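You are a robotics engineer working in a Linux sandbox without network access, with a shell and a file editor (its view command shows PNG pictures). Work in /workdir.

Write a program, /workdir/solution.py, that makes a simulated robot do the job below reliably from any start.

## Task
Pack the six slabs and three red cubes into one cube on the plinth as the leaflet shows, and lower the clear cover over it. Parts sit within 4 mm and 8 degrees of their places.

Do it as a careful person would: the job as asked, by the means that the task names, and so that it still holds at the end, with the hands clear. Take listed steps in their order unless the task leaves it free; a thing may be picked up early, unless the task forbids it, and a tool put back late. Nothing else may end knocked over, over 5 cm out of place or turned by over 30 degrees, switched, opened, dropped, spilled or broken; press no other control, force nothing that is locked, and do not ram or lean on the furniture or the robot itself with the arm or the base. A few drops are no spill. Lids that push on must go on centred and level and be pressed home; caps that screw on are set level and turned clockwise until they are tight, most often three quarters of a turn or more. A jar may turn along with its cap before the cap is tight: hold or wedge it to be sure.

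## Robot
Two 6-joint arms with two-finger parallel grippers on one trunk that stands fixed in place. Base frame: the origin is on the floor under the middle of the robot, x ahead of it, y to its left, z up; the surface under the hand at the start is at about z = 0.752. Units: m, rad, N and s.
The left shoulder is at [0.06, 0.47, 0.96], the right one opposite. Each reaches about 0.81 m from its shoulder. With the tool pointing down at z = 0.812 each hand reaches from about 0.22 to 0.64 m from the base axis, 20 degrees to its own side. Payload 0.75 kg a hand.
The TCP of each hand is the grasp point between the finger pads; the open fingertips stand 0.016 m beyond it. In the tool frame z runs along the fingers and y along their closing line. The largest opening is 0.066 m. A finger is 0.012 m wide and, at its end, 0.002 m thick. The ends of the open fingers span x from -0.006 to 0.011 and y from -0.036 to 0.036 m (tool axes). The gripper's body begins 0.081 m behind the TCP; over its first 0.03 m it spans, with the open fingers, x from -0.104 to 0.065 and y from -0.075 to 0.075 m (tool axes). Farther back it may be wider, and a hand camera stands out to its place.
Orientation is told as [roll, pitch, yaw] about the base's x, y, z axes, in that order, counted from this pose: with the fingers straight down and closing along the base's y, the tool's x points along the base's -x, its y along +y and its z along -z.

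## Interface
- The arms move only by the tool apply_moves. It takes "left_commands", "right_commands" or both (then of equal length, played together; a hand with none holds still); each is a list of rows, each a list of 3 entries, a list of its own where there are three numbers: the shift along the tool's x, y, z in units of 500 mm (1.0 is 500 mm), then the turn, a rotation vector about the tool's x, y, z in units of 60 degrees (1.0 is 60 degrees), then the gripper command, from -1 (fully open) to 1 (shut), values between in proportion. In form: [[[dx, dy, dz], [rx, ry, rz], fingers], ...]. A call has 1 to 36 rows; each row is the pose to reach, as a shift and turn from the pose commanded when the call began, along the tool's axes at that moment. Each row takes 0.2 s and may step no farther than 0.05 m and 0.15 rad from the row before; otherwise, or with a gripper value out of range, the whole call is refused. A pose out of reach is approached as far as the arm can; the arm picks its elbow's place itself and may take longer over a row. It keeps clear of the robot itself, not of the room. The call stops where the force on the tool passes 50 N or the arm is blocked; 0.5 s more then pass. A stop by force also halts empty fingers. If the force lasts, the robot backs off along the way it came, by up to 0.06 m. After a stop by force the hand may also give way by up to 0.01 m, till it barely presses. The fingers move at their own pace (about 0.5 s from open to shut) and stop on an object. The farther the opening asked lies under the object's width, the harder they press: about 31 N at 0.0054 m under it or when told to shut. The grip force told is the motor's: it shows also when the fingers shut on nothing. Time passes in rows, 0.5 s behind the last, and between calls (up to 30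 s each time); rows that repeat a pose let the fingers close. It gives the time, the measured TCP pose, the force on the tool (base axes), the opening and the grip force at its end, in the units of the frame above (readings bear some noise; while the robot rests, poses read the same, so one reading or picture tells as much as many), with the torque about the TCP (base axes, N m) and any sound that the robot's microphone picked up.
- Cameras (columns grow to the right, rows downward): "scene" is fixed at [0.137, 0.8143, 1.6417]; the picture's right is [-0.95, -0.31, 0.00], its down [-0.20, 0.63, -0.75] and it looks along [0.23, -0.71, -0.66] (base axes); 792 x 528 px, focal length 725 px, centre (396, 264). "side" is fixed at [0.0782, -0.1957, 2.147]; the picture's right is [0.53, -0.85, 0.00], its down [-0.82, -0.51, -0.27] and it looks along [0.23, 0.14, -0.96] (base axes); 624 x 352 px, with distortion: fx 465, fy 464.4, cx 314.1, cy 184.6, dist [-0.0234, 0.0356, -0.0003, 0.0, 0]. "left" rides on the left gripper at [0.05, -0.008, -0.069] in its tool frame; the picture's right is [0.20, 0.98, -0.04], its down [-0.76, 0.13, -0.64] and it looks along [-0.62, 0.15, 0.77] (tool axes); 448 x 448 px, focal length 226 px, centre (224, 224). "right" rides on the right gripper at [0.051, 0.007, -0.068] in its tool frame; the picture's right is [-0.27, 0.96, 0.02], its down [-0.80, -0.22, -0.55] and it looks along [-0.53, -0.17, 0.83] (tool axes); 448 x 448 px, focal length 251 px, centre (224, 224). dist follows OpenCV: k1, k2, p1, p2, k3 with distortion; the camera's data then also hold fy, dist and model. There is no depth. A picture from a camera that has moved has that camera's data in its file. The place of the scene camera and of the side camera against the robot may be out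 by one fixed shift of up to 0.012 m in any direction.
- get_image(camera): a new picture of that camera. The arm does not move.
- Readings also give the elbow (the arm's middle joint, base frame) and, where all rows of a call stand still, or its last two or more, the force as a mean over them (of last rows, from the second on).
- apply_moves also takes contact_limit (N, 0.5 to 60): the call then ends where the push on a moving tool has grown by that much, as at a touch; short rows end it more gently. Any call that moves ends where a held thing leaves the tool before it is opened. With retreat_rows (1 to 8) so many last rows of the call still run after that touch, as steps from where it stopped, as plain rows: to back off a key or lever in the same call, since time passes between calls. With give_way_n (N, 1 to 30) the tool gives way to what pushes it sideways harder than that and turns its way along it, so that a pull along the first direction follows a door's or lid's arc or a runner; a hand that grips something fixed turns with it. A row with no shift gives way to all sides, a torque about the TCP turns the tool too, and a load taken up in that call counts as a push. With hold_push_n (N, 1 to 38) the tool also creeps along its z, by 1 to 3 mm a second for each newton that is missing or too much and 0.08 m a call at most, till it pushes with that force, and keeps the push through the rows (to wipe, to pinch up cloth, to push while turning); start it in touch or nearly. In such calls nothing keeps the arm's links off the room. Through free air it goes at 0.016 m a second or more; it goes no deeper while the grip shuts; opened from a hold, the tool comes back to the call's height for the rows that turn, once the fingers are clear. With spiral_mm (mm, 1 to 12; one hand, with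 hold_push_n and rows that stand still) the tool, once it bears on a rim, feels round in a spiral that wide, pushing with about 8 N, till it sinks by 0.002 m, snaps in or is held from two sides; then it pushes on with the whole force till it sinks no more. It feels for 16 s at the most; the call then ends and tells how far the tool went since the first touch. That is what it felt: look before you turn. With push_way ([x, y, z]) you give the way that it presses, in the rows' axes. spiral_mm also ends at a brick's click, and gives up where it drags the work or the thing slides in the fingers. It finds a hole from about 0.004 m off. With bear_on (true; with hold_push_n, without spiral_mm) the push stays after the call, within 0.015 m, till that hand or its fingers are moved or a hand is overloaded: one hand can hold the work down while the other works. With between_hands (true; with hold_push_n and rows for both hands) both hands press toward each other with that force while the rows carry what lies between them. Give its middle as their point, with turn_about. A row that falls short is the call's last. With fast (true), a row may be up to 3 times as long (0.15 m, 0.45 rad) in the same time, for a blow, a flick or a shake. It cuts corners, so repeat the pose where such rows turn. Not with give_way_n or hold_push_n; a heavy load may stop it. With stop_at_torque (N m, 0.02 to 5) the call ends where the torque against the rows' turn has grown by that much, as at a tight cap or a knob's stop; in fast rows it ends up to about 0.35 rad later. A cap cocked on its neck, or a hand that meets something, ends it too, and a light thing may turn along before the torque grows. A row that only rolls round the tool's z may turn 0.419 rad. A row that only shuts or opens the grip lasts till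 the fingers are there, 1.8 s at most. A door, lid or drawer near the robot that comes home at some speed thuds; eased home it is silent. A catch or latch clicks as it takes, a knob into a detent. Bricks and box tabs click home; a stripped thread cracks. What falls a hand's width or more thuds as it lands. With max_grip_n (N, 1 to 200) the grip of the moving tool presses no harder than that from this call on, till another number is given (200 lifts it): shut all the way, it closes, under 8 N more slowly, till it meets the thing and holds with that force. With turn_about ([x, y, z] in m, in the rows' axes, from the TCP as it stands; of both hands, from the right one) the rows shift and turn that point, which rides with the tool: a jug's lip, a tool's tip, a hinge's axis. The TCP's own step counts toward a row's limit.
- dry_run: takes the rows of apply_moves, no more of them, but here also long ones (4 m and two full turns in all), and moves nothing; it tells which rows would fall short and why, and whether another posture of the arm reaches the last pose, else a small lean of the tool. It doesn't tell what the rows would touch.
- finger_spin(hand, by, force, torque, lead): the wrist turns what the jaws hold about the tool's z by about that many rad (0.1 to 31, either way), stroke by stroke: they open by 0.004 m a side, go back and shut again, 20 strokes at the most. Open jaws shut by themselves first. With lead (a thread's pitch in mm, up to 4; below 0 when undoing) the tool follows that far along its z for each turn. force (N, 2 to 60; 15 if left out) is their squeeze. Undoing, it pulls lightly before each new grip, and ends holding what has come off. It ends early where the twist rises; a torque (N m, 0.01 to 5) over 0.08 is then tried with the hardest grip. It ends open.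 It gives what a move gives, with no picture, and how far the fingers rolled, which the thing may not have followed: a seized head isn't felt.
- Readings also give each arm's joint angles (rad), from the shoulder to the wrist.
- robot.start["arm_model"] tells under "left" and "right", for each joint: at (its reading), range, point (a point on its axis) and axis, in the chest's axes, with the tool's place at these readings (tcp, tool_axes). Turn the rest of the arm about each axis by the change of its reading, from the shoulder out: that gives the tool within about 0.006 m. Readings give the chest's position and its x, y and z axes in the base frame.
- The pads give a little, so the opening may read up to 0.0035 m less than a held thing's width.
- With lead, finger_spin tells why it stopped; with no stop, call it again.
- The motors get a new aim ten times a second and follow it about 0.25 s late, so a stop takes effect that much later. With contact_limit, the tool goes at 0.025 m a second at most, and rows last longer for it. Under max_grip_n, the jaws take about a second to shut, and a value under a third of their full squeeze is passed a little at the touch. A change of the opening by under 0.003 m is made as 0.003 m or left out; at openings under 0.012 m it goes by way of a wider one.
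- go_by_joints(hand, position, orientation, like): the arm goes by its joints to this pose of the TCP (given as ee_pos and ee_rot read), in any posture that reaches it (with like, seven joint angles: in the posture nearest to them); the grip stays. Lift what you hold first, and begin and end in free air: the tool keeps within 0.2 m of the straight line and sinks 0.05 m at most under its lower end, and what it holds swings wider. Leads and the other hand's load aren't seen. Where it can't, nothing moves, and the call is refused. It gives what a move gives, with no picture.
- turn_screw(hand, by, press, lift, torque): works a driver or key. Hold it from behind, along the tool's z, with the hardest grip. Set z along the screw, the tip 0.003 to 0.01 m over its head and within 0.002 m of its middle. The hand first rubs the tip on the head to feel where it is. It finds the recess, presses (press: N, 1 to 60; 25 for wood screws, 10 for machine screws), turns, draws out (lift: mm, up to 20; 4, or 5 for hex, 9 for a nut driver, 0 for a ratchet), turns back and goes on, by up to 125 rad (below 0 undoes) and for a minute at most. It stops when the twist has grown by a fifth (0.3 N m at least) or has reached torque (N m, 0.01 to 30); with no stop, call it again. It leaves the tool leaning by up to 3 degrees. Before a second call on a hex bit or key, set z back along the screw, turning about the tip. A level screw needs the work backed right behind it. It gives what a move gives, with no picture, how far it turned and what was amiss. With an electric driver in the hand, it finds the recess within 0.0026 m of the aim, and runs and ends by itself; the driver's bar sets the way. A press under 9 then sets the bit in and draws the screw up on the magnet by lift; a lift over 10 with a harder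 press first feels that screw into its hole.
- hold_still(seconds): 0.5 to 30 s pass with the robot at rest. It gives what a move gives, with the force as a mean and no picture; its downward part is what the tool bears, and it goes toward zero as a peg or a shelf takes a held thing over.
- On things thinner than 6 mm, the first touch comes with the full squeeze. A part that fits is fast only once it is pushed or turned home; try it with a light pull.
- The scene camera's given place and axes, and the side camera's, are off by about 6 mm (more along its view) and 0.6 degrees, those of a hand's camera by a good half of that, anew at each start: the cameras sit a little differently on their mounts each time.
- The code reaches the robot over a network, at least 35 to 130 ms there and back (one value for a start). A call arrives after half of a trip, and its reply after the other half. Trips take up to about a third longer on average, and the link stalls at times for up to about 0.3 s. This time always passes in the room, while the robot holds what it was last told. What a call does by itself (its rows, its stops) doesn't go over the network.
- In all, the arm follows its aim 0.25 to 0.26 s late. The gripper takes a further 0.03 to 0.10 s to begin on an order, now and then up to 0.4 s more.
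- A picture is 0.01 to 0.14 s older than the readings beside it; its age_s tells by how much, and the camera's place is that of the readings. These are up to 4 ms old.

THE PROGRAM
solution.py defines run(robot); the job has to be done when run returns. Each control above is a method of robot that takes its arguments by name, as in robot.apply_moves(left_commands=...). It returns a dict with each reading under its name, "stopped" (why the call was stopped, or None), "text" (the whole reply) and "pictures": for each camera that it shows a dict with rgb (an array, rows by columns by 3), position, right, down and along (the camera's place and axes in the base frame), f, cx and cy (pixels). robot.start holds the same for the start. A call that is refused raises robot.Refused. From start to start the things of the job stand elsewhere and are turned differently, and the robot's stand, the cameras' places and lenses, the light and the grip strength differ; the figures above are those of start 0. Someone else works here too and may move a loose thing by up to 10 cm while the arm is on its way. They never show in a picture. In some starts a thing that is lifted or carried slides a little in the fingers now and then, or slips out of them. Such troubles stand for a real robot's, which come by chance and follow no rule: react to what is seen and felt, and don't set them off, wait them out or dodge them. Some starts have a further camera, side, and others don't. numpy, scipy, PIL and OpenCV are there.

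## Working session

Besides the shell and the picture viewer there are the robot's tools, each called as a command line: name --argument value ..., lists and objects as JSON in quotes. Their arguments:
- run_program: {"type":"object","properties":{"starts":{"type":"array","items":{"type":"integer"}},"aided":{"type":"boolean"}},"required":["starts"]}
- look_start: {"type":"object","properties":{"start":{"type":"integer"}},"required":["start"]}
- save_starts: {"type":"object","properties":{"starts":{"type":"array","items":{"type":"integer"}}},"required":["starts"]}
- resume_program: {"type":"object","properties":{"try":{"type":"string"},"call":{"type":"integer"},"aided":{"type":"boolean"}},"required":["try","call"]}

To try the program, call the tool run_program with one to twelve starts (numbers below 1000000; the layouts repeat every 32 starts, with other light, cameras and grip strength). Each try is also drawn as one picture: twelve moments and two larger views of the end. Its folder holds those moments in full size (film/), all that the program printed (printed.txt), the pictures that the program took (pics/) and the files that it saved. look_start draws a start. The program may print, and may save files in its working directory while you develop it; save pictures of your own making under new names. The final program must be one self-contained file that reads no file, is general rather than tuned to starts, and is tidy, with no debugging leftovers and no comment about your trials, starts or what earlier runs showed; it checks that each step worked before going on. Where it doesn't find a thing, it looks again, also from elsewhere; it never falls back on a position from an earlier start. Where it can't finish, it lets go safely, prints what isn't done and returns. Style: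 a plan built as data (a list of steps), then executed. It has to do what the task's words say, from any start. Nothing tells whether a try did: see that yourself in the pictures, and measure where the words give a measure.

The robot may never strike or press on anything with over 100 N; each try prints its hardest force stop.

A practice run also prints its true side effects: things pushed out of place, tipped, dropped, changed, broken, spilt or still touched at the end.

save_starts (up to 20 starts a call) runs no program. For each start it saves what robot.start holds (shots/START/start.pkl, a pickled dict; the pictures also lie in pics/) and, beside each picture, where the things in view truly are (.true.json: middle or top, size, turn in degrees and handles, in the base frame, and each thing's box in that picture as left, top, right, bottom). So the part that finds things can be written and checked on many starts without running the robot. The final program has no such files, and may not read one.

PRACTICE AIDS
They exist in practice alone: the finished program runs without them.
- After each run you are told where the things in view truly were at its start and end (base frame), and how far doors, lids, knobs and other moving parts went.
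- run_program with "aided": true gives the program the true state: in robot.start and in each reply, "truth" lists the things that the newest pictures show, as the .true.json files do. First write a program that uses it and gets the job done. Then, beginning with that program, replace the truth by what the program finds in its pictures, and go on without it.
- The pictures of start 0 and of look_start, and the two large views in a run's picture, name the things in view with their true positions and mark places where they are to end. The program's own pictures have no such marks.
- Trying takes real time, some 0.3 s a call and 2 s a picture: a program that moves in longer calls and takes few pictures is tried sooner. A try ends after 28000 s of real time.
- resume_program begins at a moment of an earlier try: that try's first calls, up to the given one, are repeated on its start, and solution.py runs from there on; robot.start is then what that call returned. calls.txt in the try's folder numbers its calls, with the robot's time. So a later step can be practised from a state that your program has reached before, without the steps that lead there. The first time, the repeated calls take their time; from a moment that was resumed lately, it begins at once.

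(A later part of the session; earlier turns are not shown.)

View /workdir/tmp/b.png

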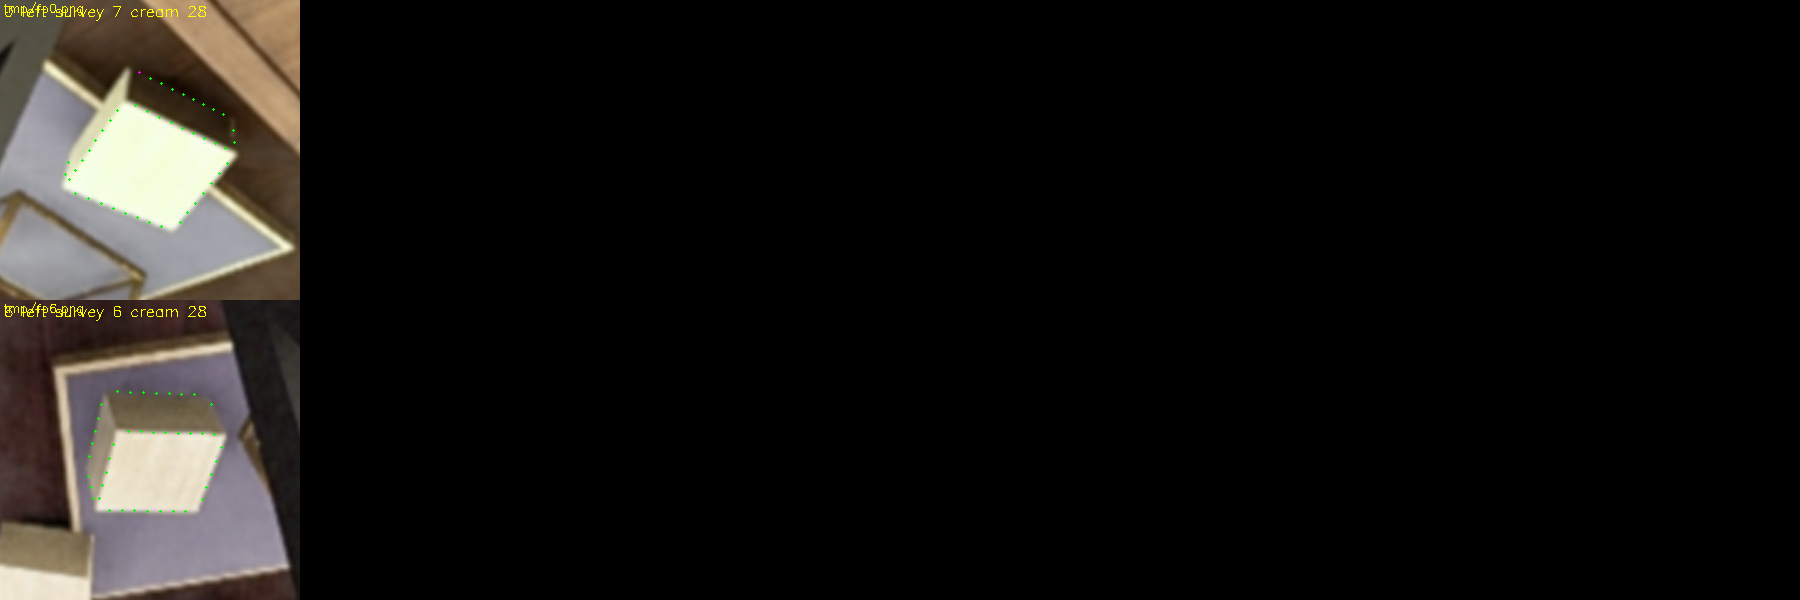

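```bash
cd /workdir && cat /tmp/bash_jobs.1000/1572ec69c21d/stdout | tail -20; ls tmp/faces | head -50; wc -l src/*.py
```

```text
Filesystem      Size  Used Avail Use% Mounted on
/dev/vda        252G   24G   58G  30% /
/dev/vda        252G   24G   58G  30% /
22G	../runs
024_start52 9
024_start51 11
024_start53 15
76
014_start32.pkl
014_start34.pkl
014_start37.pkl
014_start38.pkl
014_start39.pkl
014_start40.pkl
014_start41.pkl
014_start43.pkl
014_start44.pkl
014_start45.pkl
015_start33.pkl
015_start35.pkl
015_start36.pkl
015_start42.pkl
015_start46.pkl
015_start47.pkl
015_start66.pkl
015_start69.pkl
015_start71.pkl
015_start75.pkl
015_start76.pkl
015_start77.pkl
016_start100.pkl
016_start101.pkl
016_start102.pkl
016_start106.pkl
016_start108.pkl
016_start109.pkl
016_start111.pkl
016_start33.pkl
016_start76.pkl
016_start97.pkl
017_start106.pkl
017_start128.pkl
017_start129.pkl
017_start130.pkl
017_start131.pkl
017_start132.pkl
017_start133.pkl
017_start135.pkl
017_start137.pkl
017_start143.pkl
020_start134.pkl
020_start136.pkl
020_start138.pkl
020_start139.pkl
020_start140.pkl
020_start141.pkl
020_start142.pkl
020_start160.pkl
  192 src/a_geometry.py
  228 src/b_belief.py
  473 src/c_vision.py
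  151 src/d_arm.py
  403 src/e_worker.py
  409 src/f_job.py
 1856 total
```

```bash
cd /workdir && cat src/a_geometry.py src/b_belief.py
```

```text
"""Packs the block cube on its plinth as the leaflet shows and lowers the cover over it.

The hand cameras follow the edges of all things of the job, and one Kalman filter holds their
poses together with the errors of the arms. The plinth is drawn into easy reach of both hands,
packed step by step, covered and pushed back. Each step is looked at before the next begins.
"""
import itertools
from collections import namedtuple

import cv2
import numpy as np
from scipy.linalg import block_diag
from scipy.spatial.transform import Rotation

MM = 0.001
DEG = np.pi / 180
X, Y, Z = np.eye(3)
FINGERS_DOWN = np.diag([-1.0, 1.0, -1.0])
CUBE_TURNS = Rotation.create_group("O").as_matrix().round()
inverse = np.linalg.inv
norm = np.linalg.norm


class Setback(Exception):
    """A move did not have the wanted result; the step may be tried again."""


# ---------------------------------------------------------------------------------- geometry

def rotation(vector):
    return cv2.Rodrigues(np.asarray(vector, float))[0]


def pose(position=(0, 0, 0), axes=np.eye(3)):
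    matrix = np.eye(4)
    matrix[:3, :3], matrix[:3, 3] = axes, position
    return matrix


def carry(matrix, points):
    """Points given in a pose's own frame, in the frame that the pose is given in."""
    return np.asarray(points) @ matrix[:3, :3].T + matrix[:3, 3]


def moved(matrix, shift=(0, 0, 0), turn=(0, 0, 0)):
    """The pose shifted, and turned about its own origin."""
    return pose(matrix[:3, 3] + shift, rotation(turn) @ matrix[:3, :3])


def twist(start, end):
    """The shift and the turn, six numbers, that lead from one pose to another."""
    turn = Rotation.from_matrix(end[:3, :3] @ start[:3, :3].T).as_rotvec()
    return np.r_[end[:3, 3] - start[:3, 3], turn]


def unit(vectors):
    return vectors / np.maximum(norm(vectors, axis=-1, keepdims=True), 1e-12)


def heading_of(vector):
    return np.arctan2(vector[1], vector[0])


def grid(*values):
    return np.stack(np.meshgrid(*values, indexing="ij"), -1).reshape(-1, len(values))


def box_distance(points, half):
    """Signed distance of points from a box about the origin."""
    beyond = np.abs(points) - half
    return norm(np.maximum(beyond, 0), axis=-1) + np.minimum(beyond.max(-1), 0)


# ------------------------------------------------------------------------------------ shapes
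# The kit's proportions; its true size is one common factor, which is measured.

CELL = 24 * MM
PLAY = 0.2 * MM
PLINTH_HALF, PLINTH_HEIGHT = 55 * MM, 24 * MM
RECESS_HALF, RIM_HEIGHT = 36.4 * MM, 4 * MM
COVER_HALF, COVER_HEIGHT, COVER_TRIM = 41.6 * MM, 75.2 * MM, 4 * MM
KNOB_RADIUS, KNOB_TOP = 11.8 * MM, 101.2 * MM
BOARD_HALF, BOARD_BORDER = np.array([85, 98, 5.4]) * MM, 5 * MM
FINGERTIP, PAD_MIDDLE, PAD_HALF, WIDEST = 15.5 * MM, 3.7 * MM, 5 * MM, 66 * MM
FLARE = {-1: 0.35, 1: 0.22}  # how a finger widens behind its tip, toward the tool's -x and +x

LIGHT, DARK, RED, GREEN, BLUE, GOLD = CONTRAST_BITS = 1 << np.arange(6)
HUES = {"red": RED, "green": GREEN, "blue": BLUE, "cream": GOLD}

# An edge joins two faces, which leave it along "wing" and "other". "contrast" holds the ways in
# which its first face may stand out. A faint edge counts only while its second face, which is
# "depth" wide, is seen broadly enough to part it from the next edge.
Edge = namedtuple("Edge", "start end wing other contrast bevel depth", defaults=(0, 1e3))
# "patch" is the level rectangle, as middle and half sizes, that shows a thing's colour from above.
Shape = namedtuple("Shape", "edges solids half patch")


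def shape(edges, solids, half, patch=None):
    return Shape(Edge(*map(np.array, zip(*edges))), np.reshape(solids, (-1, 2, 3)), half, patch or (half * Z, half))


def box_between(corner, opposite):
    """A box as its middle and its half sizes."""
    return (corner + opposite) / 2, abs(corner - opposite) / 2


def sides(half):
    """For each side of a rectangle: its outward direction and its two ends."""
    for out, along in ((X, Y), (Y, X), (-X, Y), (-Y, X)):
        yield out, (out - along) * half, (out + along) * half


def block_shape(colour, cells):
    half = np.array(cells) * CELL / 2 - PLAY * (X + Y)
    bright, up, bevel = HUES[colour] | LIGHT, half * Z, 0.5 * MM
    edges = []
    for out, a, b in sides(half):
        edges.append(Edge(a + up, b + up, -out, -Z, bright, bevel))
        edges.append(Edge(a - up, b - up, -out, Z, bright | DARK, bevel, 2 * half[2]))
    for corner in grid((-1, 1), (-1, 1), (0,)):
        edges.append(Edge(corner * half - up, corner * half + up, -corner * X, -corner * Y,
                          bright | DARK, bevel))
    return shape(edges, [(np.zeros(3), half)], half)


def plinth_shape():
    half = np.array([PLINTH_HALF, PLINTH_HALF, PLINTH_HEIGHT / 2])
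    top, floor, bevel = half * Z, (half[2] - RIM_HEIGHT) * Z, 0.7 * MM
    edges, solids = [], [(-RIM_HEIGHT / 2 * Z, half - RIM_HEIGHT / 2 * Z)]
    for (out, a, b), (_, c, d) in zip(sides(PLINTH_HALF), sides(RECESS_HALF)):
        edges.append(Edge(a + top, b + top, -out, -Z, LIGHT, bevel))
        edges.append(Edge(c + top, d + top, out, -Z, LIGHT | DARK | RED | GREEN, bevel))
        solids.append(box_between(a + top, d + floor))
    return shape(edges, solids, half)


def board_shape():
    top, edges = BOARD_HALF * Z, []
    for (out, a, b), (_, c, d) in zip(sides(BOARD_HALF), sides(BOARD_HALF - BOARD_BORDER)):
        edges.append(Edge(a + top, b + top, -out, -Z, LIGHT, 0.7 * MM))
        edges.append(Edge(c + top, d + top, out, out, LIGHT))
    return shape(edges, [(np.zeros(3), BOARD_HALF)], BOARD_HALF)


def cover_shape(axis):
    """The gold trim above and below, with the knob toward an axis. The walls mirror so much that they hide things."""
    half = np.where(axis, COVER_HEIGHT / 2, COVER_HALF)
    knob = np.where(axis, (KNOB_TOP - COVER_HEIGHT) / 2, KNOB_RADIUS)
    top, foot = half * Z, (COVER_TRIM - half[2]) * Z
    inner, crown = ((foot, 1.4 * MM), knob * Z) if axis is Z else ((-top, COVER_TRIM), knob * (0.3, 0, 0.5))
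    edges, solids = [], [((half + knob) * axis, knob)]
    for level, inset, wing, other in ((top, 0, -1, -Z), (top, COVER_TRIM, 1, -Z),
                                      (foot, -0.6 * MM, -1, -Z), (*inner, 1, Z)):
        for out, a, b in sides(half - inset):
            edges.append(Edge(a + level, b + level, wing * out, other, GOLD | LIGHT))
    solids += [box_between(a + top, b - top - 3 * MM * out) for out, a, b in sides(half)]
    return shape(edges, solids, half, (solids[0][0] + crown, 0.7 * knob))


def finger_shape(opening):
    """The straight edges near the fingertips, in the tool's frame."""
    ends = np.array([(-0.9, 0, 16), (-14.8, 3.75, -24), (0, 0, 15.1), (8, 0, 15.1),
                     (8.8, 1, 16), (14.4, 13.5, -12)]) * MM
    edges = []
    for side in (-1, 1):
        a, b, c, d, e, f = ends * (1, side, 1) + (side * opening / 2 - 0.5 * MM) * Y
        edges += [Edge(a, b, X, X, DARK), Edge(c, d, -Z, -Z, DARK), Edge(e, f, -X, -X, DARK)]
    return shape(edges, [], np.zeros(3))


def finger_points(opening, side, depths):
    """Points on the surface of one finger, at these distances behind its tip."""
    across, out, depth = grid((-1, -0.5, 0, 0.5, 1), (0, 1), depths).T
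    half_width = PAD_HALF + np.where(across > 0, FLARE[1], FLARE[-1]) * depth
    thickness = 1.5 * MM + 0.45 * depth
    return np.c_[PAD_MIDDLE + across * half_width, side * (opening / 2 + out * thickness),
                 FINGERTIP - depth]


STANDING, LYING = (2, 1, 2), (2, 2, 1)
FORMS = {"board": [board_shape()], "plinth": [plinth_shape()], "cover": [cover_shape(Z), cover_shape(X)],
         "red": [block_shape("red", (1, 1, 1))],
         "green": [block_shape("green", STANDING), block_shape("green", LYING)],
         "blue": [block_shape("blue", STANDING), block_shape("blue", LYING)],
         "cream": [block_shape("cream", LYING), block_shape("cream", STANDING)]}
KIT = {"blue": 2, "green": 2, "plinth": 1, "cover": 1, "cream": 2, "red": 3, "board": 2}
FLAT = ("board", "plinth")
TABLE_GUESS = 0.752
ROBOT_PLATE = np.array([(0, 0, 0.7), (0.175, 0.7, 0.139)])
WORK_AREA = np.array([(0.2, -0.5), (0.72, 0.55)])


# ------------------------------------------------------------------------------------ belief

def spread(across, up, tilt, turn):
    """The covariance of a pose, from deviations in mm and degrees."""
    return np.diag([across * MM, across * MM, up * MM, tilt * DEG, tilt * DEG, turn * DEG]) ** 2


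# How a thing may move: in any way, flat on what bears it, or hardly at all.
LOOSE, LEVEL, WEDGED = spread(1, 0.7, 1, 1.5), spread(1, 0.02, 0.02, 0.8), spread(0.1, 0.02, 0.02, 0.1)


def screw_map(frame):
    """Takes a shift and turn in a frame's axes to a twist about the base's origin."""
    axes = frame[:3, :3]
    return np.block([[axes, np.cross(frame[:3, 3], axes.T).T], [0 * axes, axes]])


class Belief:
    """A Kalman filter over the errors of all uncertain values and frames."""

    def __init__(self):
        self.items, self.cov = [], np.zeros((0, 0))

    def add(self, item, cov):
        start = len(self.cov)
        self.items.append(item)
        self.cov = block_diag(self.cov, cov)
        return slice(start, len(self.cov))

    def state(self):
        return [item.value for item in self.items], self.cov.copy()

    def restore(self, state):
        self.cov = state[1].copy()
        for item, value in zip(self.items, state[0]):
            item.value = value

    def correct(self, change):
        for item in self.items:
            item.correct(change[item.span])

    def solve(self, rows, misses, weights):
        """The change that these measurements ask for, and the covariance after them."""
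        weighted = rows.T * weights
        cov = np.linalg.solve(np.eye(len(self.cov)) + self.cov @ (weighted @ rows), self.cov)
        return cov @ (weighted @ misses), (cov + cov.T) / 2


class Value:
    def __init__(self, belief, value, cov):
        self.belief, self.value = belief, value
        self.span = belief.add(self, cov)

    def correct(self, change):
        self.value = self.value + change

    def rows(self):
        return np.eye(len(self.belief.cov))[self.span]

    def cov(self):
        return self.belief.cov[self.span, self.span]

    def widened(self, cov):
        """A covariance of this value as one of the whole state."""
        return self.rows().T @ cov @ self.rows()

    def loosen(self, cov):
        self.belief.cov += self.widened(cov)

    def reset(self, value, cov, memory=0.0):
        """Begins anew at this value; "memory" is the share of the old error that stays."""
        self.value = value
        self.belief.cov[self.span] *= memory
        self.belief.cov[:, self.span] *= memory
        self.loosen(cov)

    def pin(self, indices, misses, deviations):
        """Takes in that some entries are known to be off by these amounts."""
        change, self.belief.cov = self.belief.solve(
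            self.rows()[indices], np.array(misses), np.array(deviations) ** -2.0)
        self.belief.correct(change)


class Frame(Value):
    """An uncertain pose within a parent frame."""

    def __init__(self, belief, parent, value, cov):
        super().__init__(belief, value, cov)
        self.parent = parent

    def correct(self, change):
        self.value = moved(self.value, change[:3], change[3:])

    def ground(self):
        return self.parent.place() if self.parent else np.eye(4)

    def place(self):
        return self.ground() @ self.value

    def lever(self):
        return screw_map(self.ground() @ pose(self.value[:3, 3]))

    def motion(self):
        """How the frame moves with each entry of the filter's state."""
        return self.lever() @ self.rows() + (self.parent.motion() if self.parent else 0)

    def attach(self, parent):
        """From now on the frame moves with this parent."""
        relative = self.motion() - parent.motion()
        self.value, self.parent = inverse(parent.place()) @ self.place(), parent
        step = np.eye(len(self.belief.cov))
        step[self.span] = np.linalg.solve(self.lever(), relative)
        self.belief.cov = step @ self.belief.cov @ step.T


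class Body(Frame):
    """A thing of the job. Its frame lies in its middle."""

    def __init__(self, kind, parent, form, size):
        super().__init__(parent.belief, parent, np.eye(4), np.zeros((6, 6)))
        self.kind, self.shape, self.size = kind, form, size
        self.known, self.seen_from, self.missed, self.hues = False, [], 0, {}
        self.freedom = self.full_freedom = LEVEL if kind in FLAT else LOOSE

    def half(self):
        return self.shape.half * self.size.value

    def wander(self, amount):
        """The covariance of a move by about so many mm and degrees."""
        return amount ** 2 * self.freedom

    def fitting_turns(self, form):
        """The quarter turns after which the body fills the same room as one of this shape; level ones, if any."""
        turns = [turn for turn in CUBE_TURNS if norm(abs(turn) @ self.shape.half - form.half) < MM
                 and norm(turn @ self.shape.solids[0, 0] - form.solids[0, 0]) < MM]
        return [turn for turn in turns if turn[2, 2] == 1] or turns

    def upright(self, form, seat):
        """Names the axes anew for a seat in which the body has this shape; returns the seat in those axes."""
        turn = pose(axes=max(self.fitting_turns(form), key=lambda turn: seat[2, :3] @ turn[2]).T)
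        self.value, self.shape = self.value @ turn, form
        return seat @ turn

    def corners(self):
        return grid((-1, 1), (-1, 1), (-1, 1)) * self.half()


class Linkage(Value):
    """An arm's six joints; the uncertain value is what their readings are off by."""

    JOINTS = [0, 1, 3, 4, 5, 6]

    def __init__(self, belief, start, side):
        super().__init__(belief, np.zeros(6), np.diag([0.6, 0.7, 1.0, 1.5, 2.0, 2.5]) ** 2 * DEG ** 2)
        model = start["arm_model"][side]
        chest = pose(start["chest position"], np.transpose(start["chest axes"]))
        self.zero, self.limits, points, axes = (
            np.array(model[name])[self.JOINTS] for name in ("at", "range", "point", "axis"))
        self.points, self.axes = carry(chest, points), unit(axes @ chest[:3, :3].T)
        self.tcp = chest @ pose(model["tcp"], Rotation.from_matrix(model["tool_axes"]).as_matrix().T)
        self.angles = self.zero

    def forward(self, angles):
        """The tool's pose, and each joint's twist about the base's origin."""
        link, points, axes = np.eye(4), [], []
        for point, axis, turn in zip(self.points, self.axes, angles - self.zero):
            points.append(carry(link, point))
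            axes.append(link[:3, :3] @ axis)
            turned = rotation(axis * turn)
            link = link @ pose(point - turned @ point, turned)
        return link @ self.tcp, np.c_[np.cross(points, axes), axes].T

    def backward(self, goal, angles):
        """The angles near the given ones that bring the tool to the goal, or None."""
        for _ in range(25):
            tool, screws = self.forward(angles)
            miss = twist(tool, goal)
            if norm(miss) < 1e-6:
                return angles
            step = np.linalg.solve(screws, screw_map(pose(tool[:3, 3])) @ miss)
            angles = angles + step * min(1, 0.5 / np.abs(step).max())
        return None

    def place(self):
        return self.forward(self.angles + self.value)[0]

    def motion(self):
        return self.forward(self.angles + self.value)[1] @ self.rows()


class Hand:
    """What is known of one hand: where its tool and its camera are and how wide it is open."""

    SLACK = spread(1.2, 1.2, 0.5, 0.4)
    JITTER = spread(0.35, 0.35, 0.12, 0.12)

    def __init__(self, belief, start, side):
        self.side = side
        self.linkage = Linkage(belief, start, side)
        self.tool = Frame(belief, self.linkage, np.eye(4), self.SLACK)
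        self.bracket = inverse(self.told(start)) @ camera_pose(start["pictures"][side])
        self.depthwise = np.r_[self.bracket[:3, 2] * 4.5 * MM, 0, 0, 0]
        self.camera = Frame(belief, self.tool, self.bracket,
                            spread(2.5, 2.5, 0.25, 0.25) + np.outer(self.depthwise, self.depthwise))
        self.opening = start[side + "_grip_width"]
        self.fingers = Body("fingers", self.tool, None, Value(belief, np.ones(3), np.zeros((3, 3))))

    def told(self, reading):
        """The tool's pose as a reading tells it."""
        axes = Rotation.from_euler("xyz", reading[self.side + "_ee_rot"]).as_matrix()
        return pose(reading[self.side + "_ee_pos"], axes @ FINGERS_DOWN)

    def follow(self, told, near=None):
        """Takes in a new told pose. The farther the arm went, the more its slack has changed."""
        angles = self.linkage.backward(told, self.linkage.angles if near is None else near)
        travel = norm((angles - self.linkage.angles) * (5, 5, 4, 2, 2, 1.2))
        memory = np.exp(-travel)
        slack = memory * twist(np.eye(4), self.tool.value)
        self.tool.reset(moved(np.eye(4), slack[:3], slack[3:]),
                        (1 - memory ** 2) * self.SLACK + min(1, 0.1 + 30 * travel) * self.JITTER, memory)
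        self.linkage.angles = angles


def camera_pose(picture):
    axes = np.transpose([picture["right"], picture["down"], picture["along"]])
    return pose(picture["position"], Rotation.from_matrix(axes).as_matrix())
```

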